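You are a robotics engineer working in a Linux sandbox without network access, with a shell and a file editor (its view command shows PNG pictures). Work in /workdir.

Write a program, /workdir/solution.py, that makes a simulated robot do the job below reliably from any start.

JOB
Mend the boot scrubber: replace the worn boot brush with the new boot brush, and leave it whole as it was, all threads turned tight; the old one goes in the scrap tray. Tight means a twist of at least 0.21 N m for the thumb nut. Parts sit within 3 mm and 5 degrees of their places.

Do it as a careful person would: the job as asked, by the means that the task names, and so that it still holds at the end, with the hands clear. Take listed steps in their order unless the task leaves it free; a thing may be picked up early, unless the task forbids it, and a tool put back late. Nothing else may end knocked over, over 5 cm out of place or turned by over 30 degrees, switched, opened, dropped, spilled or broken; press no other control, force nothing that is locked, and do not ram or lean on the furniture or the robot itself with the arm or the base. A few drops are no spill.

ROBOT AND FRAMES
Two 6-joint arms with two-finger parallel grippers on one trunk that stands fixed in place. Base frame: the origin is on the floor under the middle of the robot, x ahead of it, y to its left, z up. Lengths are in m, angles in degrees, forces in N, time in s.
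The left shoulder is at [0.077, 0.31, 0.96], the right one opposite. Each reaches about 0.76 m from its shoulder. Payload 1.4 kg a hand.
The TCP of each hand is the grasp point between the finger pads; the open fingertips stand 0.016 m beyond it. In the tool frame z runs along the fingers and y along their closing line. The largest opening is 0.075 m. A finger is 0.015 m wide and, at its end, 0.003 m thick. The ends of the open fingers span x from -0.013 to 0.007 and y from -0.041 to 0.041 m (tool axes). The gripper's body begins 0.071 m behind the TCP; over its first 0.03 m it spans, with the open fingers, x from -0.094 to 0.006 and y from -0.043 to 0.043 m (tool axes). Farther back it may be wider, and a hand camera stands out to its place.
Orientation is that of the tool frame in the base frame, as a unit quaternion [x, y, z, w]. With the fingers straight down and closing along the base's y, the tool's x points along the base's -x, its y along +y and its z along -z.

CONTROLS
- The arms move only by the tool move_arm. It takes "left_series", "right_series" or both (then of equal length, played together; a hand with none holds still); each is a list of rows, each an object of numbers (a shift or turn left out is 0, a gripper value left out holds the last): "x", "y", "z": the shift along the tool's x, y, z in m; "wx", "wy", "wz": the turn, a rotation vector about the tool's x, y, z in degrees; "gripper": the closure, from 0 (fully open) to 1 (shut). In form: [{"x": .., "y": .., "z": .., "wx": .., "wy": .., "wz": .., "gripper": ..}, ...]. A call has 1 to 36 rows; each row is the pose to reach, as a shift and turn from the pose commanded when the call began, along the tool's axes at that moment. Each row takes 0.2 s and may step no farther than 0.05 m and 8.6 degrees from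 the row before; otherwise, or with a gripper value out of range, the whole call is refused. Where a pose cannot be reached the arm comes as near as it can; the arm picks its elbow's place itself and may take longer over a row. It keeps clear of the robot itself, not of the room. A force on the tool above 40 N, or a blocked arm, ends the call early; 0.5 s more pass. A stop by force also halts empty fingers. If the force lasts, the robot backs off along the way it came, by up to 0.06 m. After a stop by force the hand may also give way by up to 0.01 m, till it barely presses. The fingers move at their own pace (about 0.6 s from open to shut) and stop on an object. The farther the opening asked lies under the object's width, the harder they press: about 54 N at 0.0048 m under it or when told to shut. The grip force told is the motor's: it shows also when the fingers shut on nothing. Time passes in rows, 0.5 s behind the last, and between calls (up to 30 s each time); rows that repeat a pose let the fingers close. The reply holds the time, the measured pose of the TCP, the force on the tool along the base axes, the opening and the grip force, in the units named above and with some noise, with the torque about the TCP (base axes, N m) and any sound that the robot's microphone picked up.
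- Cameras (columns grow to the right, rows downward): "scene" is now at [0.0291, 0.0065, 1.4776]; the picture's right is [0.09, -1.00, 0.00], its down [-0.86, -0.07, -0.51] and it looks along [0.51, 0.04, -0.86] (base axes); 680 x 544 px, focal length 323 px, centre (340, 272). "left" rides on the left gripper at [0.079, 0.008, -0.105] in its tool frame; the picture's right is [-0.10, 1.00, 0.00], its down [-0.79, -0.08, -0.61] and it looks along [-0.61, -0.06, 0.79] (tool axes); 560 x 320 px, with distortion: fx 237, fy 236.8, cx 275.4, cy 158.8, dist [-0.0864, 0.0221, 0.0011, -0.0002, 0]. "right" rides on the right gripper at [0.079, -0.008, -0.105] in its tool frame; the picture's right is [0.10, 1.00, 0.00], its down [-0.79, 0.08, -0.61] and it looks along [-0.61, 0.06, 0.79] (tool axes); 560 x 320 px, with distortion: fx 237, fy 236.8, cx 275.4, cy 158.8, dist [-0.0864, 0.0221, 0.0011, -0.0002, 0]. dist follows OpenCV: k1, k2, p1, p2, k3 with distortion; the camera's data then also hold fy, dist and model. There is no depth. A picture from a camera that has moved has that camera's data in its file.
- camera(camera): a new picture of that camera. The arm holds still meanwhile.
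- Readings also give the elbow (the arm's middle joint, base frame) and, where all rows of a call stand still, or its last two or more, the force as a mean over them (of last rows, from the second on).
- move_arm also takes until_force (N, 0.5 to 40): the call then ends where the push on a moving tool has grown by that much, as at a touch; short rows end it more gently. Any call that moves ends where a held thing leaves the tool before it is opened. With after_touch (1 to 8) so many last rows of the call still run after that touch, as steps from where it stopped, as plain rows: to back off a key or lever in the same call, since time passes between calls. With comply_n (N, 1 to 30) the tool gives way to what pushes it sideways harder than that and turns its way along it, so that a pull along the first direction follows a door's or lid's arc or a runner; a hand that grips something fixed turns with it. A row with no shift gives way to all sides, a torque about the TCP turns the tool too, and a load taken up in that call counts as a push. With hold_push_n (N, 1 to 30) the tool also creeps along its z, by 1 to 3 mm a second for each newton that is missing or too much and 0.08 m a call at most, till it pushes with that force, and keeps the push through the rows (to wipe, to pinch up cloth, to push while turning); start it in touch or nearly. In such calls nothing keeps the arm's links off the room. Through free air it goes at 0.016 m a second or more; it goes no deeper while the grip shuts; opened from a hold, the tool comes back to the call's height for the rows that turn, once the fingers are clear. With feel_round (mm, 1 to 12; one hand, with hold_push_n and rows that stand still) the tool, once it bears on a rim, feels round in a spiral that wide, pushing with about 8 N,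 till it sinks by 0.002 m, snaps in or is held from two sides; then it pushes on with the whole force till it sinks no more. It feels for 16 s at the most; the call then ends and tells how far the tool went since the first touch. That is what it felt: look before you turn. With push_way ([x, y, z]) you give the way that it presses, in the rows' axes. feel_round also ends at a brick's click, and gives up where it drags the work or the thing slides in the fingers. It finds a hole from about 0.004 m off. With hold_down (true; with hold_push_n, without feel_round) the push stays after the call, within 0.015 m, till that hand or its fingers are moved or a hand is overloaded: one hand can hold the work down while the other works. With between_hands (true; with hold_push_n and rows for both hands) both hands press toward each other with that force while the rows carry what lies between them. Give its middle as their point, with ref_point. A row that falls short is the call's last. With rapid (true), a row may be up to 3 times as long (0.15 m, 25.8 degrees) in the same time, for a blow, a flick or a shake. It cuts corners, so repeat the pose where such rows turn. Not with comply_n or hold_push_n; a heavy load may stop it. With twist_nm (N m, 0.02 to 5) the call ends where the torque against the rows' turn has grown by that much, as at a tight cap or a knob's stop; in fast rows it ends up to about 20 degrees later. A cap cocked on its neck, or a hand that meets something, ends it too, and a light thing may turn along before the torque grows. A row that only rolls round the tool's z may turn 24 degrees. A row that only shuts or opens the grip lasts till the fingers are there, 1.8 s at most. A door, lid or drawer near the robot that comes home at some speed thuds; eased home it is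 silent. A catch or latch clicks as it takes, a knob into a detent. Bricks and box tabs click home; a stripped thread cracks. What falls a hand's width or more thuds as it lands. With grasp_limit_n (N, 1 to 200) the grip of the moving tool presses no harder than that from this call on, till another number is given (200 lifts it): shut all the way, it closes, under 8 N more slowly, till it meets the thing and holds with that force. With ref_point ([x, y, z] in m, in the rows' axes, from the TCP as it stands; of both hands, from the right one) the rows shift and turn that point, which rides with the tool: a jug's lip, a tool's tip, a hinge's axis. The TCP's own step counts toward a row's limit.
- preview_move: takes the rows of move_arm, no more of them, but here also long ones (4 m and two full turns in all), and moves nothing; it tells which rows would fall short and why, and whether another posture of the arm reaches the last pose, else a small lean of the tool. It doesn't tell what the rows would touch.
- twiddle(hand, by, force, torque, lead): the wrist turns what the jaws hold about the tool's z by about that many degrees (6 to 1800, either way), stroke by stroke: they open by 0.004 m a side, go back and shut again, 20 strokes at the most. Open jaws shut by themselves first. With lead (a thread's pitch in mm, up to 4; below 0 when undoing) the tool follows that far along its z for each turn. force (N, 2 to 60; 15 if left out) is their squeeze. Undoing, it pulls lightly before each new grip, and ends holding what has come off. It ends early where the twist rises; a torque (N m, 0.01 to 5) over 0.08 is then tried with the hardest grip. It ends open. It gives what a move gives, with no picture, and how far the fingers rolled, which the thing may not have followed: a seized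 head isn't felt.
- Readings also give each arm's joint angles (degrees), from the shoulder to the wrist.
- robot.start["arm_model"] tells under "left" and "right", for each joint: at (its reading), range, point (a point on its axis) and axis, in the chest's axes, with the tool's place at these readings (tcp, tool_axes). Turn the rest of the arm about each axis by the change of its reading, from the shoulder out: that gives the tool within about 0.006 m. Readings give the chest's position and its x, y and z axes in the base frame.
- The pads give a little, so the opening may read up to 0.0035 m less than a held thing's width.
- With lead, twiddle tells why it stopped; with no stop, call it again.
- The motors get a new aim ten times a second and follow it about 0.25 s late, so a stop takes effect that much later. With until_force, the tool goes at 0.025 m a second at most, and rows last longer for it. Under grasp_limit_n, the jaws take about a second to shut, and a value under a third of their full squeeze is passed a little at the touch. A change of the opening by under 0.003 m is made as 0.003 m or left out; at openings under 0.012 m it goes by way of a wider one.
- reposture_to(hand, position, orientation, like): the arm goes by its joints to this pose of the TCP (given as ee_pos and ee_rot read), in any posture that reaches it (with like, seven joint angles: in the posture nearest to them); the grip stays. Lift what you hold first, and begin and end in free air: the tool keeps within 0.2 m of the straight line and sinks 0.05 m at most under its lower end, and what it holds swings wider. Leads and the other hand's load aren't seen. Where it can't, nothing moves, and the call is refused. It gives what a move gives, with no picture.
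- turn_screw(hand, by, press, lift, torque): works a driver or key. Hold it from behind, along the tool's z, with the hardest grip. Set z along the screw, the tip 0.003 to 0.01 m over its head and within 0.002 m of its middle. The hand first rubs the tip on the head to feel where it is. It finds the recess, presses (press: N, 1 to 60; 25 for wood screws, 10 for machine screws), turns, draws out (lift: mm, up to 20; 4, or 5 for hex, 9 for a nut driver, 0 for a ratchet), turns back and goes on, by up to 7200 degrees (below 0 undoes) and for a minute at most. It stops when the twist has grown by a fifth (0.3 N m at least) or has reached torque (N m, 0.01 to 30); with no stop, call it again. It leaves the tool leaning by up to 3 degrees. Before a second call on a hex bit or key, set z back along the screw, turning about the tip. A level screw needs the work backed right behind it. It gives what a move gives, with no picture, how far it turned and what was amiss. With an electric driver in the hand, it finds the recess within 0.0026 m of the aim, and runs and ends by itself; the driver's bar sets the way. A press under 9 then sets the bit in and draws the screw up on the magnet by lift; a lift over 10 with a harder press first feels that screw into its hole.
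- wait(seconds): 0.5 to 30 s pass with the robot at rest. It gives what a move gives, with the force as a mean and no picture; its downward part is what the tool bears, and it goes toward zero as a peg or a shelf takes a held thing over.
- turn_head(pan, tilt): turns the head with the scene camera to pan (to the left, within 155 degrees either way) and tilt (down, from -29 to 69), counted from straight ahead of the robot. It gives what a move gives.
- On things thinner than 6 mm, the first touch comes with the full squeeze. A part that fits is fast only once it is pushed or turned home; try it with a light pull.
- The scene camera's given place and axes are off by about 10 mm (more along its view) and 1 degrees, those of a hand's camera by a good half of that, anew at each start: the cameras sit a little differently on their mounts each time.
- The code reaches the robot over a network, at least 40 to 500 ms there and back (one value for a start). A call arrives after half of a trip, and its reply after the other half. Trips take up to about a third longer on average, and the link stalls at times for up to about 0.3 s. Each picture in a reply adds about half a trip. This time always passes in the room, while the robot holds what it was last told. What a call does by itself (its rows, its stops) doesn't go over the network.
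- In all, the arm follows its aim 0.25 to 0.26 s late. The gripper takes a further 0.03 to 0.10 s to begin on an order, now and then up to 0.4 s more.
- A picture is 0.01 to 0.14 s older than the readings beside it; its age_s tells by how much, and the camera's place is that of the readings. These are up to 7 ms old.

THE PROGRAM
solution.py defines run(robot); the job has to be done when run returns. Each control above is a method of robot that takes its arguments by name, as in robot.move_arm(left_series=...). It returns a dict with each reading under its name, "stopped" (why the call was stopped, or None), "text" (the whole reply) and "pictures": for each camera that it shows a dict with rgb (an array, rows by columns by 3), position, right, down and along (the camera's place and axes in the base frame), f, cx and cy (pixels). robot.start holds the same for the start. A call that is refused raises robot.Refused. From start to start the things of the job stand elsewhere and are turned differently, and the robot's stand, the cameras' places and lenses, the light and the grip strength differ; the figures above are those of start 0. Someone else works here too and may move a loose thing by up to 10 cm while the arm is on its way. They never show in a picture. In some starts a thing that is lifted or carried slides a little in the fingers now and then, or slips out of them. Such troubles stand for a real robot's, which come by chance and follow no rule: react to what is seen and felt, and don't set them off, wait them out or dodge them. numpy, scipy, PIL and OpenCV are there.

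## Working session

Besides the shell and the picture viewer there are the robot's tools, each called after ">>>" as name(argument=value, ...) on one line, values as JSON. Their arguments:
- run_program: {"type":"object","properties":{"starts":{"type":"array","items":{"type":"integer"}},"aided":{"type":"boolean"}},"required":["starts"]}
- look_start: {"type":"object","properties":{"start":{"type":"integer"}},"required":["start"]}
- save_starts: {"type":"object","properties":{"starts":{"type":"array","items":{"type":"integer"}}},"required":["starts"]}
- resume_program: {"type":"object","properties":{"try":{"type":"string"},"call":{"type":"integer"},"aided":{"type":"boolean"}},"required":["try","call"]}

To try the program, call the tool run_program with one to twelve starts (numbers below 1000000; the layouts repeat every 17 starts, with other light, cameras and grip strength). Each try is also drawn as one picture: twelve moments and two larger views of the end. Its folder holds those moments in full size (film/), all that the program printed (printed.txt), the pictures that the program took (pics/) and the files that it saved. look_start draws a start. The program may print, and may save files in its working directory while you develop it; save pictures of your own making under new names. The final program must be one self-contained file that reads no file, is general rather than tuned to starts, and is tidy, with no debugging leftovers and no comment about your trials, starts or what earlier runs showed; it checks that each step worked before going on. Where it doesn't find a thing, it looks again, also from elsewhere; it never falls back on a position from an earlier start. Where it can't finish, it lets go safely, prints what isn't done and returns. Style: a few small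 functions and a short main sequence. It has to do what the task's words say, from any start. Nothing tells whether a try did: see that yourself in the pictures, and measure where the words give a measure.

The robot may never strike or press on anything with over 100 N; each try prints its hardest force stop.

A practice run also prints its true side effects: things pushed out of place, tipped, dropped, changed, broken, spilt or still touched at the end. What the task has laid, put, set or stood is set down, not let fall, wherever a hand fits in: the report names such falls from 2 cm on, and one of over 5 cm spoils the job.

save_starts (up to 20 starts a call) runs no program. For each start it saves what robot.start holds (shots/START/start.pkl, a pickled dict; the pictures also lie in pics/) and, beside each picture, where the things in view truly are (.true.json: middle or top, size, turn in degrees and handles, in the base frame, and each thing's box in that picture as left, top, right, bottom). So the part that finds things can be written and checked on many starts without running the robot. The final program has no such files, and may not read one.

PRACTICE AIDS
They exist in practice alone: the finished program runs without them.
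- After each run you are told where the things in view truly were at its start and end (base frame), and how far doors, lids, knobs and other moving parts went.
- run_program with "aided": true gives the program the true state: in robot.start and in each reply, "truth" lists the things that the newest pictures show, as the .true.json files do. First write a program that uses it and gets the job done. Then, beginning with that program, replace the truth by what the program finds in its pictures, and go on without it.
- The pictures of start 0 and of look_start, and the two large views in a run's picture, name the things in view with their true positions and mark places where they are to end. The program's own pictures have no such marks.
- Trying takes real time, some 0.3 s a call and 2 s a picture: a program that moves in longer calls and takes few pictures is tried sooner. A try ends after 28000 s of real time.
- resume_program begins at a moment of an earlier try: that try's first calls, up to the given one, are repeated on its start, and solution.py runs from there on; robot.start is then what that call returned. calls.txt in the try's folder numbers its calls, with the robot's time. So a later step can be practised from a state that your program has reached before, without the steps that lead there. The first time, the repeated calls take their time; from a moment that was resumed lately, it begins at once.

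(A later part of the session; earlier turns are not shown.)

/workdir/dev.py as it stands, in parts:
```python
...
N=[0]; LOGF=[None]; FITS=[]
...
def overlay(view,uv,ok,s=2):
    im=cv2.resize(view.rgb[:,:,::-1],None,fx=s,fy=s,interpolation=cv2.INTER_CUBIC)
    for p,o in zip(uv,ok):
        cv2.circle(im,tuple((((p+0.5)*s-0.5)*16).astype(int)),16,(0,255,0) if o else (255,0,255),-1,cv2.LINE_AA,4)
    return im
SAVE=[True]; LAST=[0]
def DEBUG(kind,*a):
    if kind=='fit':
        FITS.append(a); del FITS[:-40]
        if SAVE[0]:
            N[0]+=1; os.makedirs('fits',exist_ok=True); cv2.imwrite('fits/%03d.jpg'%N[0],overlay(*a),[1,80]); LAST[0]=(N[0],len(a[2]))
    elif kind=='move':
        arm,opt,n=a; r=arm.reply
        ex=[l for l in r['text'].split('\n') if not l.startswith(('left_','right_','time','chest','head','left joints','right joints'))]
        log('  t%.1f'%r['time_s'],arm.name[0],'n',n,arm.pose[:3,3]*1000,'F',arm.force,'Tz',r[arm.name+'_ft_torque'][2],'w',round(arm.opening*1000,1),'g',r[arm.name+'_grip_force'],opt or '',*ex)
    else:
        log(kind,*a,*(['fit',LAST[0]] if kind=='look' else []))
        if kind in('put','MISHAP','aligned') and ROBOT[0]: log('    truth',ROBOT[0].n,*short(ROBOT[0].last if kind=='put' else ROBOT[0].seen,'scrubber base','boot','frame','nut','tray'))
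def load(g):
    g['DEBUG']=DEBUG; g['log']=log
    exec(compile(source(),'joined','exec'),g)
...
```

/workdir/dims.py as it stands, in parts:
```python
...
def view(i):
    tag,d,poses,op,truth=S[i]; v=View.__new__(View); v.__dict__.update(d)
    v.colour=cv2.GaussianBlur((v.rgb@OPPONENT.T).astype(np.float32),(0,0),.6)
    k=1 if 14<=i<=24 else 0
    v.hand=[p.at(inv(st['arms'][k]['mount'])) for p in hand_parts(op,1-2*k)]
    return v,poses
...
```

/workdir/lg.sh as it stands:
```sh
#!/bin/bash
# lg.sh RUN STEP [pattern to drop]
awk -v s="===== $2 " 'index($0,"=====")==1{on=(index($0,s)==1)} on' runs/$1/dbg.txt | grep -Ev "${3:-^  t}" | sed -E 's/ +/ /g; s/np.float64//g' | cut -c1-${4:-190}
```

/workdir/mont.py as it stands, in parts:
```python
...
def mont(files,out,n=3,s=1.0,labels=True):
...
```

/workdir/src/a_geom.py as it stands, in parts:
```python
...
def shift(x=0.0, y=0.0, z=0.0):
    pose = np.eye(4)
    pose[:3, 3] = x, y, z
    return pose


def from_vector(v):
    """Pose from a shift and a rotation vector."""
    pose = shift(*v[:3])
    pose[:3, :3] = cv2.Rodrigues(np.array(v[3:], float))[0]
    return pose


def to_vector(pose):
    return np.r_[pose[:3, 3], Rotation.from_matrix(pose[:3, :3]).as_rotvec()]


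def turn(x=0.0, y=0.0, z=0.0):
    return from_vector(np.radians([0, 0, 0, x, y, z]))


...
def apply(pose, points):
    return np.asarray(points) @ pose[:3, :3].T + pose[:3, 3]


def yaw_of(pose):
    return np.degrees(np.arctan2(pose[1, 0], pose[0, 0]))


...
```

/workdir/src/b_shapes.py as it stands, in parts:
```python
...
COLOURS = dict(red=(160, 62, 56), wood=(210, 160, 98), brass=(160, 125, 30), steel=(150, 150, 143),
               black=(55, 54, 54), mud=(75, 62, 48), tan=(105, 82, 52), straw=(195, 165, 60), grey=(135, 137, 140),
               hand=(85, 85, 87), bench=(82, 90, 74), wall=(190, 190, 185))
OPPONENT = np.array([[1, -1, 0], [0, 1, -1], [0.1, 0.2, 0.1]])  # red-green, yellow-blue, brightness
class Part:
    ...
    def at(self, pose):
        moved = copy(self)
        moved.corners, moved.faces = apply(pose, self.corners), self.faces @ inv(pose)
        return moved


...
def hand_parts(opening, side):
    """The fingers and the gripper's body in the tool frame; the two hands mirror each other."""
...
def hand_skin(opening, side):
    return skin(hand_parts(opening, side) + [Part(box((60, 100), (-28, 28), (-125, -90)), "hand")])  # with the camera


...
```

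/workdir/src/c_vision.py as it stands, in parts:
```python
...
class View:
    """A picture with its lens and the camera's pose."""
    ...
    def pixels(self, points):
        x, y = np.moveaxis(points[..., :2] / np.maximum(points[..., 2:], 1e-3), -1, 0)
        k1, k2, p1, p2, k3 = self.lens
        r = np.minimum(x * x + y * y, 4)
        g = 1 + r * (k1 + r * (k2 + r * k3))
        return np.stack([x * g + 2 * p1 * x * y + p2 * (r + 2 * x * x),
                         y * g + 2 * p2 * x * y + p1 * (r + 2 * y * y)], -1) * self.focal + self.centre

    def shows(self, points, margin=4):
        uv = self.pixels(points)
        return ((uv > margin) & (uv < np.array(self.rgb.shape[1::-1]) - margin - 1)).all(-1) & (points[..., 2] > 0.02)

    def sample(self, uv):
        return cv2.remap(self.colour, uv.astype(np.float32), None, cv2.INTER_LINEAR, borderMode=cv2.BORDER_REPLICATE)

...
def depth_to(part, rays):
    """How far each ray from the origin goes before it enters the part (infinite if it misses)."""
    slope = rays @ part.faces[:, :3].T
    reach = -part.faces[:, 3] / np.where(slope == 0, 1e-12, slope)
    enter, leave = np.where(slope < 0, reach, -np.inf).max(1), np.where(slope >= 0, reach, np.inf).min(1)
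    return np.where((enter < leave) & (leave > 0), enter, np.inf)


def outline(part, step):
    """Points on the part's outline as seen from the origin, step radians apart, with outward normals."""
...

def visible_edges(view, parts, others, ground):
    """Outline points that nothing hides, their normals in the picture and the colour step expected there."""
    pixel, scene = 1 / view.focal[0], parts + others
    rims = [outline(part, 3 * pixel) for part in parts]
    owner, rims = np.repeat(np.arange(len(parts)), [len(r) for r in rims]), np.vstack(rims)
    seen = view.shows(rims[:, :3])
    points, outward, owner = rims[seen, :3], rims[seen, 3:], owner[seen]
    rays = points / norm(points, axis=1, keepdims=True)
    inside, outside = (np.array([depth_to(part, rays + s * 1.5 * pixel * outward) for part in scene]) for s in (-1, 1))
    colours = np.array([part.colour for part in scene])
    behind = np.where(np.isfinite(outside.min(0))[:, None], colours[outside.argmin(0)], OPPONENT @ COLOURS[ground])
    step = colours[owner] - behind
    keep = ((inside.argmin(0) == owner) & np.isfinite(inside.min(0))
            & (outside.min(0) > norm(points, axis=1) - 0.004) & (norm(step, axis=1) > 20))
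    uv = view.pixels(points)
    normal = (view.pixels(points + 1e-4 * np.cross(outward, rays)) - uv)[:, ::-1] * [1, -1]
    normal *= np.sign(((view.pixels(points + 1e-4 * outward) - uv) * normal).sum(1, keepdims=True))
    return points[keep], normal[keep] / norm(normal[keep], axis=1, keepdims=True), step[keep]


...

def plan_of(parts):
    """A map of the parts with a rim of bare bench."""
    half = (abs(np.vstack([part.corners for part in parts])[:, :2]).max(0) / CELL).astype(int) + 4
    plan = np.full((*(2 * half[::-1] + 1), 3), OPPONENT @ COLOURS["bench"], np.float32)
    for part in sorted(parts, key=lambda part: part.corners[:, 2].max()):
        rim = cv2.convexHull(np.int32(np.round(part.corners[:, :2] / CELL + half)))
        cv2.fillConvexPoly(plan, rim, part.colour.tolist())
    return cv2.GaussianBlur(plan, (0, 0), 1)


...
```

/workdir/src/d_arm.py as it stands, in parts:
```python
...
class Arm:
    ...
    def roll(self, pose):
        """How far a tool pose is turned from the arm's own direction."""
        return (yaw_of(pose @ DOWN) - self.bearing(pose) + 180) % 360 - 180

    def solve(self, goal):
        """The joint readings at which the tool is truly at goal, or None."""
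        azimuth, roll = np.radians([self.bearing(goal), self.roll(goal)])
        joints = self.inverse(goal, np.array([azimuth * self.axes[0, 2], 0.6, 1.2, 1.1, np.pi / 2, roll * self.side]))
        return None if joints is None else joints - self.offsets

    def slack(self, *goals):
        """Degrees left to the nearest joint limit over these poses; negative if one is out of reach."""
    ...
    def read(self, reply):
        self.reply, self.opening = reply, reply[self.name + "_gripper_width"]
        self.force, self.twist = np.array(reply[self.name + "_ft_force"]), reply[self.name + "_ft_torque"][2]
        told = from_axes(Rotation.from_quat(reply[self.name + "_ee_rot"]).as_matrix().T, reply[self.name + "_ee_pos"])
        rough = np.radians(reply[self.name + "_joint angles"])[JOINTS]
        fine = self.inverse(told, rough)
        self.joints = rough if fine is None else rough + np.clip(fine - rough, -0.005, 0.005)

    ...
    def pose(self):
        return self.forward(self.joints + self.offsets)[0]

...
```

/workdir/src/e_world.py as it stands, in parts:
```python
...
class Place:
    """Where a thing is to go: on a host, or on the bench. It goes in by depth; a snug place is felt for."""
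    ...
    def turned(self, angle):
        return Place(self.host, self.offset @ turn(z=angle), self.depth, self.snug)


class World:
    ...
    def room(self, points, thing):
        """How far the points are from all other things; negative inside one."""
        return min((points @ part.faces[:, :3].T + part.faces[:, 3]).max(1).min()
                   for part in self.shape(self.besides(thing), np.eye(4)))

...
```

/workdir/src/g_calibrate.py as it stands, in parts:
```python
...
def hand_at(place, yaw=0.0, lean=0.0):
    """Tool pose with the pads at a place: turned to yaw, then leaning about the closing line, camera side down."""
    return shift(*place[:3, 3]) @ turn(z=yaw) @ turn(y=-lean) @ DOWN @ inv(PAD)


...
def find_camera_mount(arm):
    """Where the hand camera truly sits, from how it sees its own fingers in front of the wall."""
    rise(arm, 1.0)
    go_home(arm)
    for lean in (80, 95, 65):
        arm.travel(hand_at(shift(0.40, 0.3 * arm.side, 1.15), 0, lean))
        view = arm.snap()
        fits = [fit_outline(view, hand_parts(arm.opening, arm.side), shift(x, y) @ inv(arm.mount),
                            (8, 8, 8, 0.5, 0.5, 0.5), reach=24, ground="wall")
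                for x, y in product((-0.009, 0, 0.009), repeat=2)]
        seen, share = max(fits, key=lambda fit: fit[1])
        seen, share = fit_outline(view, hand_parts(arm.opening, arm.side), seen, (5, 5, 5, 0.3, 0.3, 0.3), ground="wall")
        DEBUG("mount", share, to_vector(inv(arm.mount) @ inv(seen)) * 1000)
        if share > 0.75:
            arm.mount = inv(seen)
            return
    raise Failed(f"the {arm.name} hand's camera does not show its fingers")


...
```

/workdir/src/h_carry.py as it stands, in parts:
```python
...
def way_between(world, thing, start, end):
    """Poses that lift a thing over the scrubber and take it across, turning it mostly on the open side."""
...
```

```bash
cd /workdir; cat runs/017_start37/printed.txt; ./lg.sh 017_start37 3; echo; ./lg.sh 017_start37 4 | head -50
```

```text
Trying again: the worn brush is not where it was.
Trying again: the fingers missed the worn brush.
FAILED put the worn brush in the scrap tray neither arm can bring the worn brush to its place
===== 3 take off the scraper frame
plan scraper frame left 10 0 -49.69764040937278 -102.2019972728918
aside [0.35 0.36 0.78] -90.00000000000001
plan scraper frame left 10 0 -49.69764040937278 -102.2019972728918
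look scrubber 0.84 [-7.56 14.53 1.5 0.1 -0.42 -0.23] fit (78, 254)
look scraper frame 0.77 [-2.19 -0.28 2.24 0.15 0.18 0.11] fit (79, 120)
look scrubber 0.62 [-0.33 -0.37 -0.36 0.02 -0.23 -0.1 ] fit (80, 331)
look scraper frame 0.61 [-0.46 -0.13 -0.31 0.13 -0.03 -0.07] fit (81, 174)
look scraper frame 0.77 [ 2.21 -0.73 -1.48 0.32 -0.6 0.07] fit (82, 262)
look scraper frame 0.91 [-0.21 -0.12 0.27 0.44 0.02 -0.06] fit (83, 277)
aligned [2.55 0.93 5.2 ]
 truth 206 ('scrubber ', 451, 17, 819, -86.0, 0) ('new boot ', 511, 273, 802, 10.0, 0) ('scraper f', 347, 351, 796, -90.0, 0) ('thumb nut', 375, 138, 807, -140.0, 0) ('thumb nut', 393, -113,
lower 5.2 [2.53 0.83 4.58]
look scraper frame 0.99 [-2.05 2.9 -1.01 -0.06 -0.48 0.82] fit (84, 187)
put scraper frame True 5.5
 truth 211 ('scrubber ', 451, 17, 819, -86.0, 0) ('new boot ', 511, 273, 802, 10.0, 0) ('scraper f', 347, 351, 791, -90.0, 0) ('thumb nut', 375, 138, 807, -140.0, 0) ('thumb nut', 393, -113,
== saved 3 call 211

===== 4 put the worn brush in the scrap tray
plan worn brush right 20 0.0 55.26332642099257 0.8150538754395313
look scrubber 0.47 [ 5.06 -10.7 -0.03 0.45 0.86 0.18] fit (85, 201)
look worn brush 0.12 [-0.18 -0.05 -0.12 0.01 0.02 -0. ] fit (86, 43)
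MISHAP the worn brush is not where it was
 truth 215 ('scrubber ', 451, 17, 819, -86.0, 0) ('new boot ', 511, 273, 802, 10.0, 0) ('scraper f', 347, 351, 791, -90.0, 0) ('thumb nut', 375, 138, 807, -140.0, 0) ('thumb nut', 393, -113,
look worn brush 0.0 [ 0. 0. 0. -0. -0. -0.] fit (86, 43)
cand 0 0.51 0.0 [463.54 -98.94 780. ]
look worn brush 0.0 [-0. -0. 0. 0. -0. -0.] fit (86, 43)
cand 0 0.5 0.0 [448.31 159.92 780. ]
look worn brush 0.0 [ 0. 0. 0. 0. 0. -0.] fit (86, 43)
cand 0 0.47 0.0 [520.84 -24.9 780. ]
look worn brush 0.0 [-0. 0. 0. -0. -0. -0.] fit (86, 43)
cand 0 0.45 0.0 [514.83 84.1 780. ]
look worn brush 0.0 [ 0. -0. 0. 0. 0. -0.] fit (86, 43)
cand 0 0.37 0.0 [428.21 -35.11 780. ]
look worn brush 0.0 [ 0. -0. -0. 0. -0. 0.] fit (86, 43)
cand 0 0.36 0.0 [520.84 28.35 780. ]
look worn brush 0.52 [-7.51 -0.24 1.66 0.95 0.13 8.22] fit (87, 25)
cand 0.0183 0.47 0.52 [443.06 154.84 799.96]
look worn brush 0.27 [ 1.9 9.75 2.07 0.11 0.2 -0.82] fit (88, 37)
cand 0.0183 0.44 0.27 [458.08 -91.05 800.37]
look worn brush 0.17 [-0. 5.71 1.17 0. -0.02 0.14] fit (89, 24)
cand 0.0183 0.42 0.17 [508.33 78.33 799.47]
look worn brush 0.0 [ 1.38 -0. -0.35 -0.01 -0.03 -0.05] fit (90, 16)
cand 0.0183 0.35 0.0 [418.94 -17.06 797.95]
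look worn brush 0.48 [-9.32 11.75 1.83 1.01 0.14 7.23] fit (91, 27)
cand 0.04 0.42 0.48 [427.07 135.89 821.83]
look worn brush 0.02 [ 0. -0.75 -0.18 -0. 0.01 -0.1 ] fit (92, 43)
cand 0.04 0.36 0.02 [463.98 -62.07 819.82]
look worn brush 0.0 [-0. -0. 0. 0. -0. -0.] fit (92, 43)
cand 0.04 0.35 0.0 [374.92 155.11 820. ]
look worn brush 0.0 [ 0.11 -0.22 -0. 0. 0. 0.03] fit (93, 71)
cand 0.06 0.45 0.0 [479.15 25.56 840. ]
look worn brush 0.5 [-8.79 14.99 1.46 1.29 0.1 8.9 ] fit (94, 32)
cand 0.06 0.42 0.5 [412.96 125.52 841.46]
look worn brush 0.04 [-0.8 0.87 -0.02 0.02 -0. 0.02] fit (95, 54)
cand 0.06 0.37 0.04 [475.43 63.48 839.98]
look worn brush 0.09 [-8.83 0.07 2.33 0.15 0.19 1.02] fit (96, 35)
cand 0.06 0.3 0.09 [462.32 131.58 842.33]
look worn brush 0.0 [0. 0. 0. 0. 0. 0.] fit (96, 35)
cand 0 0.45 0.0 [513.25 -41.03 780. ]
look worn brush 0.0 [ 0. 0. 0. 0. 0. -0.] fit (96, 35)
cand 0 0.44 0.0 [504. 79. 780.]
look worn brush 0.0 [-0. 0. 0. 0. 0. 0.] fit (96, 35)
cand 0 0.38 0.0 [ 448.55 -114.19 780. ]
look worn brush 0.0 [0. 0. 0. 0. 0. 0.] fit (96, 35)
cand 0 0.37 0.0 [510.59 12.99 780. ]
look worn brush 0.0 [-0. 0. 0. 0. 0. 0.] fit (96, 35)
cand 0 0.36 0.0 [430.53 143.34 780. ]
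```

View /workdir/runs/017_start37/film.png

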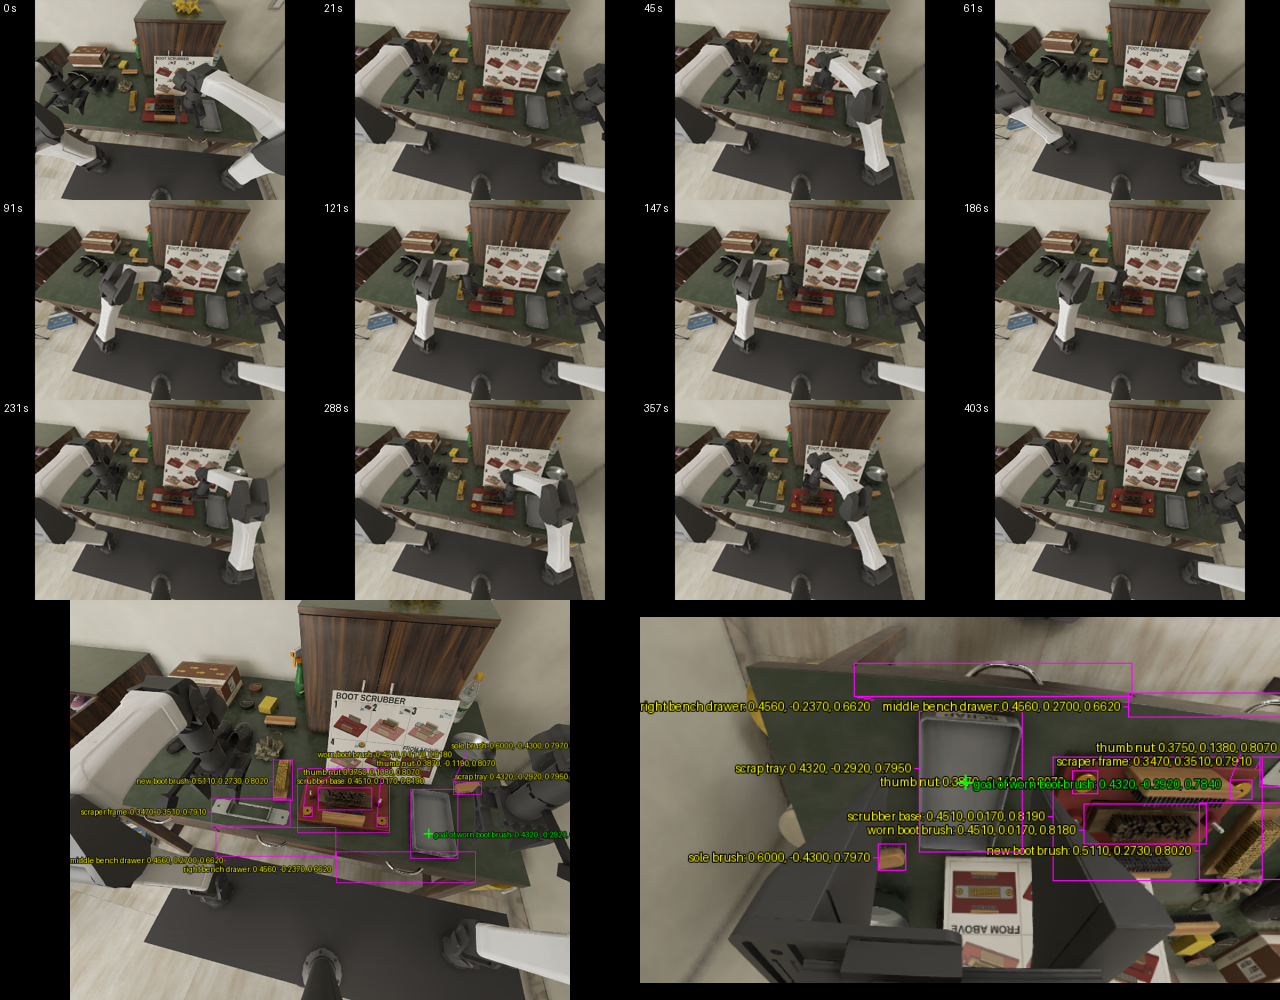

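```bash
cd /workdir; cat mont.py; python mont.py tmp/m.png 1 1.0 runs/017_start37/fits/085.jpg runs/017_start37/fits/080.jpg; for s in 34 44; do echo == $s; cat runs/017_start$s/printed.txt; done; ./lg.sh 017_start44 3 | head -12; ./lg.sh 017_start34 3 | head -12
```

```text
import sys,cv2,numpy as np
def mont(files,out,n=3,s=1.0,labels=True):
    L=[]
    for f in files:
        im=cv2.imread(f) if isinstance(f,str) else f
        im=cv2.resize(im,None,fx=s,fy=s,interpolation=cv2.INTER_CUBIC)
        if labels and isinstance(f,str): cv2.putText(im,f.split('/')[-1],(5,15),0,0.5,(0,255,255),1)
        L.append(im)
    H=max(i.shape[0] for i in L);W=max(i.shape[1] for i in L)
    L=[np.pad(i,((0,H-i.shape[0]),(0,W-i.shape[1]),(0,0))) for i in L]
    while len(L)%n: L.append(np.zeros_like(L[0]))
    cv2.imwrite(out,np.vstack([np.hstack(L[i:i+n]) for i in range(0,len(L),n)]))
if __name__=='__main__':
    mont(sys.argv[4:],sys.argv[1],int(sys.argv[2]),float(sys.argv[3]))
== 34
Trying again: the left nut is held awkwardly.
Trying again: the scraper frame is not where it was.
FAILED take off the scraper frame neither arm can bring the scraper frame to its place
== 44
Trying again: the scraper frame is not where it was.
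Trying again: the scraper frame is not where it was.
Trying again: the scraper frame is not where it was.
Trying again: the scraper frame is not where it was.
Trying again: the scraper frame is not where it was.
Trying again: the scraper frame is not where it was.
Trying again: the scraper frame is not where it was.
Trying again: the scraper frame is not where it was.
FAILED take off the scraper frame the scraper frame is not in its place
===== 3 take off the scraper frame
plan scraper frame right 15 0 36.447431593789844 -7.550957732944198
aside [ 0.43 -0.45 0.78] -30.000000000000004
plan scraper frame right 15 0 36.447431593789844 -7.550957732944198
look scrubber 0.53 [-1.1 -0.54 2.6 -0.33 -0.02 -0.35] fit (78, 303)
look scraper frame 0.53 [ 0.77 -0. -0.56 -0.13 -0.01 -0.02] fit (79, 161)
look scrubber 0.24 [ 1.44 -0.86 0.98 0.06 0.77 0.44] fit (80, 310)
look scraper frame 0.26 [-2.44 1.08 1.74 -0.08 -0.48 0.18] fit (81, 155)
MISHAP the scraper frame is not where it was
 truth 191 ('scrubber ', 368, 94, 819, -93.0, 0) ('new boot ', 359, 354, 802, 12.0, 0) ('scraper f', 368, 94, 828, -93.0, 0) ('thumb nut', 306, 223, 807, -149.0, 0) ('thumb nut', 295, -27, 8
look scraper frame 0.21 [ 0.79 -6.71 -1.5 0.58 -0.06 1.54] fit (82, 139)
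cand 0 0.29 0.21 [572.6 102.31 778.5 ]
===== 3 take off the scraper frame
plan scraper frame left 20 0 -59.71718442769638 21.46850921711001
aside [0.6 0.24 0.78] -165.00000000000003
plan scraper frame left 20 0 -59.71718442769638 21.46850921711001
look scrubber 0.79 [-10.3 15.99 1.85 0.44 -0.76 -0.29] fit (90, 265)
look scraper frame 0.67 [-1.38 0.05 0.87 0.19 -0.18 -0.17] fit (91, 138)
look scrubber 0.63 [-0.51 -0.66 -0.22 0.34 0.03 0.2 ] fit (92, 248)
look scraper frame 0.44 [ 0.9 0.1 0.54 0.01 -0.02 0.02] fit (93, 115)
MISHAP the scraper frame is not where it was
 truth 215 ('scrubber ', 437, -30, 819, -102.0, 0) ('new boot ', 424, 309, 802, -112.0, 0) ('scraper f', 437, -30, 828, -102.0, 0) ('thumb nut', 400, 106, 807, 132.0, 0) ('thumb nut', 346, -
look scraper frame 0.05 [-6.97 6.72 2.54 0.07 0.16 -0.17] fit (94, 82)
cand 0 0.28 0.05 [344.93 125.46 782.54]
```

View /workdir/tmp/m.png

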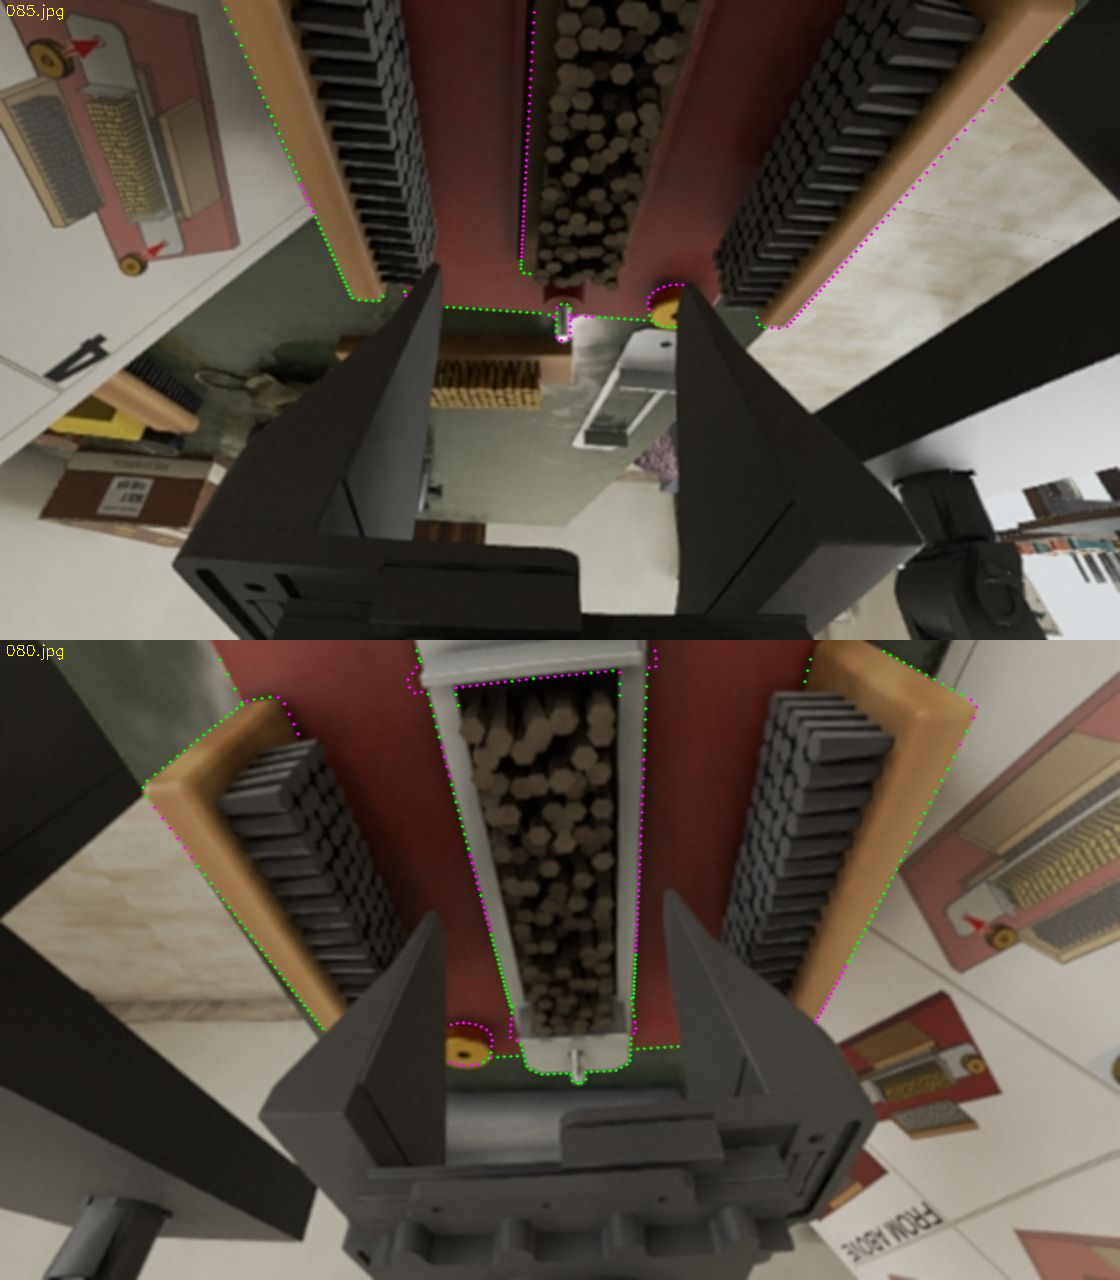

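```bash
cd /workdir; ./lg.sh 017_start34 1 'XXX' 200 | grep -B9 -A8 MISHAP | cut -c1-220; head -c 1500 runs/017_start34/calls.txt; cat plantest.py
```

```text
 t171.8 l n 1 [467.97 99.83 845.3 ] F [-3.7 -0.5 -2.2] Tz -0.01 w 29.6 g 48.5 
 t172.8 l n 1 [470.38 101.06 848.76] F [ 0.3 0.1 -1.5] Tz -0.02 w 48.6 g 0.1 
 t176.1 l n 13 [471.71 104.06 845.63] F [ 5.9 -3.6 -0.6] Tz 0.03 w 48.6 g 0.2 {'rapid': True}
 t177.6 l n 1 [471.52 104.05 845.22] F [ 3.4 -1.2 -0.1] Tz 0.06 w 31.5 g 53.7 
 t180.7 l n 12 [467.84 100.23 848.04] F [ 2.7 -0.9 -0.1] Tz -0.01 w 31.5 g 54.6 {'rapid': True}
 t181.6 l n 1 [466.85 100.22 852.45] F [ 3. -0.6 -2.5] Tz 0.03 w 31.5 g 53.6 
pull 7.227625354491396
 t182.6 l n 2 [465.88 102.12 863.01] F [-2.5 0.8 -2.4] Tz 0.01 w 31.5 g 54.0 
look left nut 0.8 [ 1.23 1.21 0.85 -0.45 -0.93 0.01] fit (65, 50)
MISHAP the left nut is held awkwardly
 truth 101 ('scrubber ', 437, -30, 819, -102.0, 0) ('new boot ', 424, 309, 802, -112.0, 0) ('scraper f', 437, -30, 828, -102.0, 0) ('thumb nut', 463, 96, 854, -45.0, 2) ('thumb nut', 411, -152, 828, -
 t184.0 l n 2 [465.94 102.94 855.02] F [-5.9 2. -0.3] Tz -0.04 w 31.5 g 53.6 
lower 83.0 [ 0.07 0.81 75.02]
 t185.0 l n 2 [465.56 102.33 853.83] F [ 2.1 -0.7 4.1] Tz 0.0 w 31.5 g 54.0 
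lower 75.0 [-0.32 0.21 73.83]
 t185.9 l n 1 [465.84 102.73 854.42] F [ 3.2 -2.2 0.4] Tz 0.03 w 31.5 g 53.1 
 t187.1 l n 1 [465.94 102.83 854.41] F [ 4. -1.1 0.8] Tz 0.02 w 48.6 g 0.0 
 t188.6 l n 4 [466.07 103.09 905.28] F [-4. 1.3 -2.3] Tz 0.0 w 48.6 g 0.0 
1 2.3 s move_arm
2 4.3 s move_arm
3 4.5 s camera
4 7.2 s move_arm
5 9.3 s move_arm
6 9.4 s camera
7 12.8 s move_arm
8 15.0 s move_arm
9 16.3 s turn_head
10 16.4 s camera
11 20.8 s move_arm
12 21.8 s move_arm
13 24.5 s move_arm
14 24.6 s camera
15 27.5 s move_arm
16 27.7 s camera
17 29.9 s move_arm
18 30.1 s camera
19 31.7 s move_arm
20 31.8 s camera
21 33.7 s move_arm
22 33.9 s camera
23 35.8 s move_arm
24 38.5 s move_arm
25 41.0 s move_arm
26 41.1 s camera
27 44.0 s move_arm
28 44.1 s camera
29 46.3 s move_arm
30 46.5 s camera
31 48.1 s move_arm
32 48.2 s camera
33 50.1 s move_arm
34 50.2 s camera
35 52.7 s move_arm
36 54.2 s move_arm
37 57.0 s move_arm
38 58.2 s turn_head
39 58.3 s camera
40 61.8 s turn_head
41 61.9 s camera
42 72.5 s move_arm
43 73.5 s move_arm
44 77.8 s move_arm
45 77.9 s camera
46 79.4 s move_arm
47 79.5 s camera
48 80.8 s move_arm
49 81.6 s move_arm
50 82.5 s move_arm
51 83.3 s move_arm
52 84.2 s move_arm
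53 85.7 s move_arm
54 88.8 s move_arm
55 90.3 s move_arm
56 93.6 s move_arm
57 94.6 s move_arm
58 97.7 s move_arm
59 98.7 s move_arm
60 102.0 s move_arm
61 103.5 s move_arm
62 106.6 s move_arm
63 107.6 s move_arm
64 111.1 s move_arm
65 112.2 s move_arm
66 115.3 s move_arm
67 116.3 s move_arm
68 119.6 s move_arm
69 121.1 s move_arm
70 124.2 s move_arm
71 125.3 s move_arm
72 128.5 s move_arm
73 130.1 s move_arm
74 133.1 s move_arm
75 134.2 s move_arm
76 137.4 s move_arm
77 138.5 s move_arm
78 141.6 s move_arm
79 142.6 s move_arm
80 145.9 s move_arm
81 14import sys; sys.path.insert(0,'/workdir')
import pickle,glob,numpy as np,dev,cv2,mont,time
dev.load(globals()); dev.SAVE[0]=False
out=[]
def DEBUG(k,*a):
    if k in('plan',): out.append('%s %d %d %d/%d'%(a[1][0],a[2],a[3]*1000,a[4],a[5]))
for i in range(17):
    S=pickle.load(open(glob.glob('runs/01[56]_start%d/S.pkl'%(i+17))[0],'rb')); v=View(S['scene']); T={t['name']:t for t in S['truth']}
    class R: start=pickle.load(open('shots/%d/start.pkl'%i,'rb'))
    w=World(R); t0=time.time(); err=[]
    for t,k in((w.base,'scrubber base'),(w.tray,'scrap tray'),(w.new,'new boot brush')):
        pass
        w.move(t,shift(*T[k]['centre'][:2],.78)@turn(z=T[k]['yaw']))
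    t1=time.time(); out.clear(); J=job(w)
    for n in w.nuts:
        a,l,y=plan_strokes(w,n); out.append('%s %d %d'%(a.name[0],l,np.ptp(y)))
        n.pose=w.base.pose@shift(w.seats[n][0,3],-.068,PLATE_TOP)
    w.frame.host=None;w.frame.pose=shift(-5)
    plan(w,w.worn,J[4][3]) or out.append('NO worn'); w.worn.pose=shift(-5);w.worn.host=None
    plan(w,w.new,J[5][3]) or out.append('NO new'); w.new.pose=J[5][3].pose
    w.frame.pose=J[6][3].pose
    head_view=lambda w: v
    P=free_places(w,w.frame); p=next((p for p in P if plan(w,w.frame,p)),None); out.append('NO frame' if not p else '%d:(%d,%d,%d)'%(P.index(p),*p.pose[:2,3]*1000,yaw_of(p.pose)))
    for n in w.nuts: plan(w,n,Place(w.base,w.seats[n]@shift(z=.0075))) or out.append('NO nut')
    print(i,err,' | '.join(out),'%.0f %.0f'%(t1-t0,time.time()-t1))
```

```bash
cd /workdir; ./lg.sh 017_start34 1 | head -5; ls runs/017_start34/pics | grep -E "^(09|10)" ; cat > off.py <<'E'
"""offline world from a run's saved state; arm put at a saved picture's pose"""
import sys; sys.path.insert(0,'/workdir')
import pickle,json,numpy as np,dev,cv2
dev.load(globals()); dev.SAVE[0]=False
def log(*a):
    with np.printoptions(precision=2,suppress=True,linewidth=200): print(*a)
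dev.log=log
def world_at(run,state):
    st=pickle.load(open(f'/workdir/runs/{run}/state_{state}.pkl','rb'))
    class R: start=pickle.load(open(f'/workdir/runs/{run}/start.pkl','rb'))
    w=World(R); w.told={a.name:a.mount for a in w.arms}; th=lambda i: None if i is None else w.things[i]
    for a,d in zip(w.arms,st['arms']): a.__dict__.update(d); a.load=th(a.load)
    for t,(p,h) in zip(w.things,st['poses']): t.pose=p; t.host=th(h)
    w.__dict__.update(st['extra']); return w
def picture(run,n,cam):
    p=json.load(open(f'/workdir/runs/{run}/pics/{n:03d}_{cam}.json')); p['rgb']=cv2.imread(f'/workdir/runs/{run}/pics/{n:03d}_{cam}.png')[:,:,::-1].copy(); return p
def view_at(w,run,n,cam,opening):
    v=View(picture(run,n,cam)); a=w.arms[cam=='right']
    off=a.offsets; a.offsets=off*0; a.joints=a.solve(v.pose@inv(w.told[cam])); a.offsets=off; a.opening=opening
    v.pose=a.pose@a.mount; v.hand=[p.at(inv(a.mount)) for p in hand_parts(opening,a.side)]; return a,v
E
cat > tmp/a.py <<'E'
import sys; sys.path.insert(0,'/workdir')
from off import *
w=world_at('017_start34',0); a,v=view_at(w,'017_start34',101,'left',.0315)
print(np.degrees(a.joints),np.degrees(a.limits).T,a.roll(a.pose),a.pose[:3,3])
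nut=w.nuts[0]; nut.host=None
nut.pose=shift(*(a.pose@PAD)[:3,3])@shift(z=-nut.hold)@turn(z=yaw_of(a.pose@DOWN)); g=inv(nut.pose)@a.pose
print(to_vector(inv(hand_at(shift(0,0,nut.hold)))@g)*57.3)
pl=Place(w.base,shift(-.125,-.068,PLATE_TOP))
for t in nut.turns:
    e=pl.turned(t).pose
    print(t,round(a.roll(e@g)),round(a.slack(e@g)),round(1000*w.room(apply(e@g,hand_skin(nut.opening,1)),nut)),[round(a.slack(p@g)) for p in way_between(w,nut,nut.pose,e)])
E
python tmp/a.py
```

```text
===== 1 take off the left nut
strokes left 0 -100.0 100.0
look scrubber 0.78 [-13.15 11.24 1.01 0.49 -0.25 -0.06] fit (63, 354)
look scrubber 0.8 [ 0.34 -0.54 -0.47 -0.22 -0.03 0.04] fit (64, 319)
pull 0.5206481697082044Traceback (most recent call last):
  File "/workdir/tmp/a.py", line 3, in <module>
    w=world_at('017_start34',0); a,v=view_at(w,'017_start34',101,'left',.0315)
                                     ~~~~~~~^^^^^^^^^^^^^^^^^^^^^^^^^^^^^^^^^^
  File "/workdir/off.py", line 18, in view_at
    v=View(picture(run,n,cam)); a=w.arms[cam=='right']
           ~~~~~~~^^^^^^^^^^^
  File "/workdir/off.py", line 16, in picture
    p=json.load(open(f'/workdir/runs/{run}/pics/{n:03d}_{cam}.json')); p['rgb']=cv2.imread(f'/workdir/runs/{run}/pics/{n:03d}_{cam}.png')[:,:,::-1].copy(); return p
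                ~~~~^^^^^^^^^^^^^^^^^^^^^^^^^^^^^^^^^^^^^^^^^^^^^^^^
FileNotFoundError: [Errno 2] No such file or directory: '/workdir/runs/017_start34/pics/101_left.json'
```

```bash
cd /workdir; ls runs/017_start34/pics | grep png | tr '\n' ' '; grep -n camera runs/017_start34/calls.txt | tr '\n' ' '
```

```text
000_left.png 000_right.png 000_scene.png 003_left.png 007_right.png 012_scene.png 017_left.png 020_left.png 022_left.png 024_left.png 027_left.png 032_right.png 034_right.png 037_right.png 039_right.png 041_right.png 048_scene.png 050_scene.png 056_left.png 058_left.png 125_left.png 133_left.png 137_scene.png 141_left.png 143_left.png 149_left.png 151_left.png 153_left.png 160_left.png 164_right.png 166_right.png 224_right.png 226_right.png 229_right.png 231_right.png 234_right.png 240_right.png 244_scene.png 248_left.png 250_left.png 254_right.png 259_scene.png 262_scene.png 3:3 4.5 s camera 6:6 9.4 s camera 10:10 16.4 s camera 14:14 24.6 s camera 16:16 27.7 s camera 18:18 30.1 s camera 20:20 31.8 s camera 22:22 33.9 s camera 26:26 41.1 s camera 28:28 44.1 s camera 30:30 46.5 s camera 32:32 48.2 s camera 34:34 50.2 s camera 39:39 58.3 s camera 41:41 61.9 s camera 45:45 77.9 s camera 47:47 79.5 s camera 101:101 182.7 s camera 108:108 191.1 s camera 112:112 197.8 s camera 116:116 203.8 s camera 118:118 205.7 s camera 123:123 212.1 s camera 125:125 214.4 s camera 127:127 216.0 s camera 133:133 221.7 s camera 137:137 228.4 s camera 139:139 230.0 s camera 190:190 333.6 s camera 192:192 337.0 s camera 195:195 341.2 s camera 197:197 344.7 s camera 199:199 346.5 s camera 205:205 352.1 s camera 209:209 358.6 s camera 213:213 366.6 s camera 215:215 368.2 s camera 219:219 377.0 s camera 223:223 386.8 s camera 226:226 396.9 s camera 
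```

```bash
cd /workdir; sed -i "s/,101,'left'/,125,'left'/" tmp/a.py; python tmp/a.py
```

```text
[20.87732667 43.97667844 70.38044141 66.96730711 87.99262963 93.82133866] [[-148.  -88.    2.  -88.    2. -118.]
 [ 173.  118.  175.   88.  178.  118.]] 97.92058158086104 [0.46597367 0.10294078 0.86305575]
[ 0.00352763 -0.00504207  0.00114512 -0.63026852 -0.44151237 -0.00242823]
0 -71 39 4 [21, 17, 18, 22, 26, 28, 30]
20 -51 38 -3 [21, 18, 18, 21, 24, 27, 29]
40 -31 36 1 [21, 18, 18, 20, 23, 26, 27]
60 -11 35 4 [21, 19, 19, 20, 23, 25, 26]
80 9 35 4 [21, 19, 20, 21, 22, 24, 26]
100 29 35 4 [21, 20, 21, 22, 23, 25, 26]
120 49 36 4 [21, 21, 22, 23, 24, 26, 27]
140 69 37 4 [21, 22, 23, 24, 25, 27, 28]
160 89 34 4 [21, 22, 24, 25, 27, 28, 30]
180 109 13 4 [21, 22, 19, 17, 16, 14, 13]
200 129 -7 4 [21, 15, 8, 2, -3, -6, -7]
220 149 -29 4 [21, 9, -3, -14, -21, -26, -29]
240 169 -51 4 [21, 3, -15, -30, -41, -48, -51]
260 -171 -51 4 [21, -3, -27, -46, -60, -55, -51]
280 -151 -29 4 [21, -10, -39, -63, -44, -33, -29]
300 -131 -7 0 [21, -16, -51, -45, -24, -12, -7]
320 -111 14 3 [21, -23, -60, -28, -5, 9, 14]
340 -91 34 4 [21, -29, -48, -12, 13, 29, 32]
```

```bash
cd /workdir; python - <<'E'
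import re
def sub(f,a,b):
    s=open(f).read(); assert s.count(a)==1,(f,a,s.count(a)); open(f,'w').write(s.replace(a,b))
f='src/c_vision.py'
s=open(f).read()
i=s.index('def visible_edges'); j=s.index('def plan_of')
s=s[:i]+'''def visible_edges(view, parts, others):
    """Outline points that nothing hides, their normals in the picture, and the colours to both sides.

    Where nothing known lies behind a point, it may be the dark bench or something pale."""
    pixel, scene = 1 / view.focal[0], parts + others
    rims = [outline(part, 3 * pixel) for part in parts]
    owner, rims = np.repeat(np.arange(len(parts)), [len(r) for r in rims]), np.vstack(rims)
    seen = view.shows(rims[:, :3])
    points, outward, owner = rims[seen, :3], rims[seen, 3:], owner[seen]
    rays = points / norm(points, axis=1, keepdims=True)
    inside, outside = (np.array([depth_to(part, rays + s * 1.5 * pixel * outward) for part in scene]) for s in (-1, 1))
    colours = np.array([part.colour for part in scene])
    behind = np.array([np.where(np.isfinite(outside.min(0))[:, None], colours[outside.argmin(0)], OPPONENT @ COLOURS[ground])
                       for ground in ("bench", "pale")])
    keep = ((inside.argmin(0) == owner) & np.isfinite(inside.min(0)) & (outside.min(0) > norm(points, axis=1) - 0.004)
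            & (norm(colours[owner] - behind, axis=2).max(0) > 20))
    uv = view.pixels(points)
    normal = (view.pixels(points + 1e-4 * np.cross(outward, rays)) - uv)[:, ::-1] * [1, -1]
    normal *= np.sign(((view.pixels(points + 1e-4 * outward) - uv) * normal).sum(1, keepdims=True))
    return points[keep], normal[keep] / norm(normal[keep], axis=1, keepdims=True), colours[owner[keep]], behind[:, keep]


def match_edges(view, uv, normal, front, behind, reach):
    """Search along each normal for the expected colour step, in light or shade: where it is, and how clear."""
    along = np.arange(-reach - 1, reach + 1.01, 0.5)
    lines = uv[:, None] + along[:, None] * normal[:, None]
    colour = np.mean([view.sample(lines + side * normal[:, None, ::-1] * [1, -1]) for side in (-1.5, 0, 1.5)], 0)
    step = (front - behind)[:, :, None]
    size = np.maximum(norm(step, axis=3, keepdims=True), 20)
    light = np.clip((colour[:, :-4] + colour[:, 4:])[..., 2:] / (front + behind)[:, :, None, 2:], 0.4, 1.3)
    change = (colour[:, :-4] - colour[:, 4:]) / size / light
    like = (change * step / size).sum(3)
    clarity = (like - np.sqrt(np.maximum((change ** 2).sum(3) - like ** 2, 0)) / 2)
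    like = np.take_along_axis(like, clarity.max(2).argmax(0)[None, :, None], 0)[0]
    clarity = np.take_along_axis(clarity, clarity.max(2).argmax(0)[None, :, None], 0)[0]
    left, middle, right, along = like[:, :-2], like[:, 1:-1], like[:, 2:], along[3:-3]
    score = np.minimum(clarity, 0.35)[:, 1:-1] * (1 - 0.4 * (along / reach) ** 2)
    score = np.where((middle >= left) & (middle > right), score, -1)
    best = np.arange(len(uv)), score.argmax(1)
    fine = (left - right)[best] / np.minimum((left + right - 2 * middle)[best], -1e-6) / 4
    return uv + (along[best[1]] + np.clip(fine, -0.5, 0.5))[:, None] * normal, np.clip((score[best] - 0.06) / 0.15, 0, 1)


def fit_outline(view, parts, guess, spread, others=(), reach=12):
    """Pose of the parts in the camera's frame, near guess, and the share of their outline that was found.

    spread is the doubt about guess, in mm and degrees along the parts' own axes."""
    DEBUG("input", view, parts, guess, spread, others, reach)
    prior = np.diag(np.r_[np.array(spread[:3]) / 1000, np.radians(spread[3:])] ** -2.0)
    pose, nudges = guess, [from_vector(e) for e in np.eye(6) * 1e-5]
    for reach in np.r_[np.geomspace(reach, 4, 3 + int(reach / 5)), 4]:
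        points, normal, front, behind = visible_edges(view, [part.at(pose) for part in parts], list(others))
        if len(points) < 10:
            return guess, 0.0
        found, clear = match_edges(view, view.pixels(points), normal, front, behind, reach)
        local, blur = apply(inv(pose), points), np.maximum(0.6, 0.0004 * view.focal[0] / points[:, 2])

        def misses(at):
            return ((view.pixels(apply(at, local)) - found) * normal).sum(1)

        for scale in np.maximum(blur, reach / np.array([[2], [4], [6], [8]])):
            miss = misses(pose)
            slope = np.array([misses(pose @ nudge) - miss for nudge in nudges]) * 1e5
            weighted = slope * clear / (scale ** 2 + miss ** 2) / 4
            pull = weighted @ miss + prior @ to_vector(inv(guess) @ pose)
            pose = pose @ from_vector(-np.linalg.solve(weighted @ slope.T + prior, pull))
    DEBUG("fit", view, view.pixels(apply(pose, local)), (clear > 0.2) & (abs(misses(pose)) < 2 * blur))
    return pose, np.mean((clear > 0.2) & (abs(misses(pose)) < 2 * blur))


'''+s[j:]
open(f,'w').write(s)
sub('src/b_shapes.py','wall=(190','pale=(190')
sub('src/g_calibrate.py',', reach=24, ground="wall")',', reach=24)')
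sub('src/g_calibrate.py',', ground="wall")',')')
sub('dev.py',"    elif kind=='move':","""    elif kind=='input':
        if SAVE[0]:
            v=a[0]; os.makedirs('fits',exist_ok=True)
            if getattr(v,'file',None) is None: v.file='fits/v%03d.png'%(N[0]+1); cv2.imwrite(v.file,v.rgb[:,:,::-1])
            pk=lambda P:[p.__dict__ for p in P]
            pickle.dump(({k:x for k,x in v.__dict__.items() if k not in('rgb','colour','hand')},pk(a[1]),a[2],a[3],pk(a[4]),a[5]),open('fits/%03d.pkl'%(N[0]+1),'wb'))
    elif kind=='move':""")
E
cat > tmp/a.py <<'E'
import sys; sys.path.insert(0,'/workdir')
from off import *
import mont
ims=[]
def go(run,state,n,cam,op,seq,pre=None):
    w=world_at(run,state); a,v=view_at(w,run,n,cam,op)
    for t,sp,r in seq:
        w.fit(v,getattr(w,t),sp,r)
    ims.append(dev.overlay(*dev.FITS[-1]))
go('017_start37',3,__import__('os').path.exists and 254,'right',.07,[('base',ROUGHLY,24)]) if 0 else None
import glob
for r in('017_start37','017_start44'): print([f[-13:-4] for f in sorted(glob.glob(f'runs/{r}/pics/*.png'))][24:42])
E
python tmp/a.py
```

```text
['139_right', '141_right', '202_right', '205_right', '208_right', '214_right', '218_scene', '/222_left', '/224_left', '/233_left', '/235_left', '/239_left', '/245_left', '250_right', '/253_left', '257_scene', '260_right', '262_right']
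['138_right', '140_right', '204_right', '206_right', '209_right', '216_right', '220_scene', '223_right', '225_right', '/230_left', '234_right', '/237_left', '242_right', '/245_left', '250_right', '/253_left', '257_right', '/261_left']
```

```bash
cd /workdir; python - <<'E'
f='src/c_vision.py'
s=open(f).read()
i=s.index("    clarity = (like"); j=s.index("def fit_outline")
s=s[:i]+'''    unlike = np.sqrt(np.maximum((change ** 2).sum(3) - like ** 2, 0))
    left, middle, right, along = like[..., :-2], like[..., 1:-1], like[..., 2:], along[3:-3]
    score = np.minimum(like - unlike / 2, 0.35)[..., 1:-1] * (1 - 0.4 * (along / reach) ** 2)
    score = np.where((middle >= left) & (middle > right), score, -1)
    best = score.max(2).argmax(0), np.arange(len(uv)), score.max(0).argmax(1)
    fine = (left - right)[best] / np.minimum((left + right - 2 * middle)[best], -1e-6) / 4
    return uv + (along[best[2]] + np.clip(fine, -0.5, 0.5))[:, None] * normal, np.clip((score[best] - 0.06) / 0.15, 0, 1)


'''+s[j:]
open(f,'w').write(s)
E
cat > tmp/a.py <<'E'
import sys; sys.path.insert(0,'/workdir')
from off import *
import mont
ims=[]
def go(run,state,n,cam,op,seq,pre=None):
    w=world_at(run,state); a,v=view_at(w,run,n,cam,op)
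    for t,sp,r in seq:
        w.fit(v,getattr(w,t),sp,r)
    ims.append(dev.overlay(*dev.FITS[-1]))
go('017_start37',3,250,'right',.07,[('base',ROUGHLY,24)])
go('017_start37',2,224,'left',.075,[('base',ROUGHLY,24),('base',CLOSELY,12)])
go('017_start44',2,223,'right',.075,[('base',ROUGHLY,24)])
go('017_start44',2,225,'right',.075,[('base',ROUGHLY,24),('base',CLOSELY,12)])
mont.mont(ims,'tmp/m.png',2,0.62)
E
python tmp/a.py
```

```text
look scrubber 0.68 [  3.51 -10.47  -0.68   0.99   0.96   0.06] fit 0
look scrubber 0.69 [-8.06 12.76  0.44  0.18 -0.55 -0.13] fit 0
look scrubber 0.69 [ 0.    0.   -0.   -0.01 -0.   -0.  ] fit 0
look scrubber 0.67 [-1.97 -0.31  1.42  2.17  0.33 -0.12] fit 0
look scrubber 0.6 [-1.72 -2.17  2.05  0.36  0.35 -0.1 ] fit 0
look scrubber 0.6 [ 0.    0.   -0.    0.01  0.    0.  ] fit 0
```

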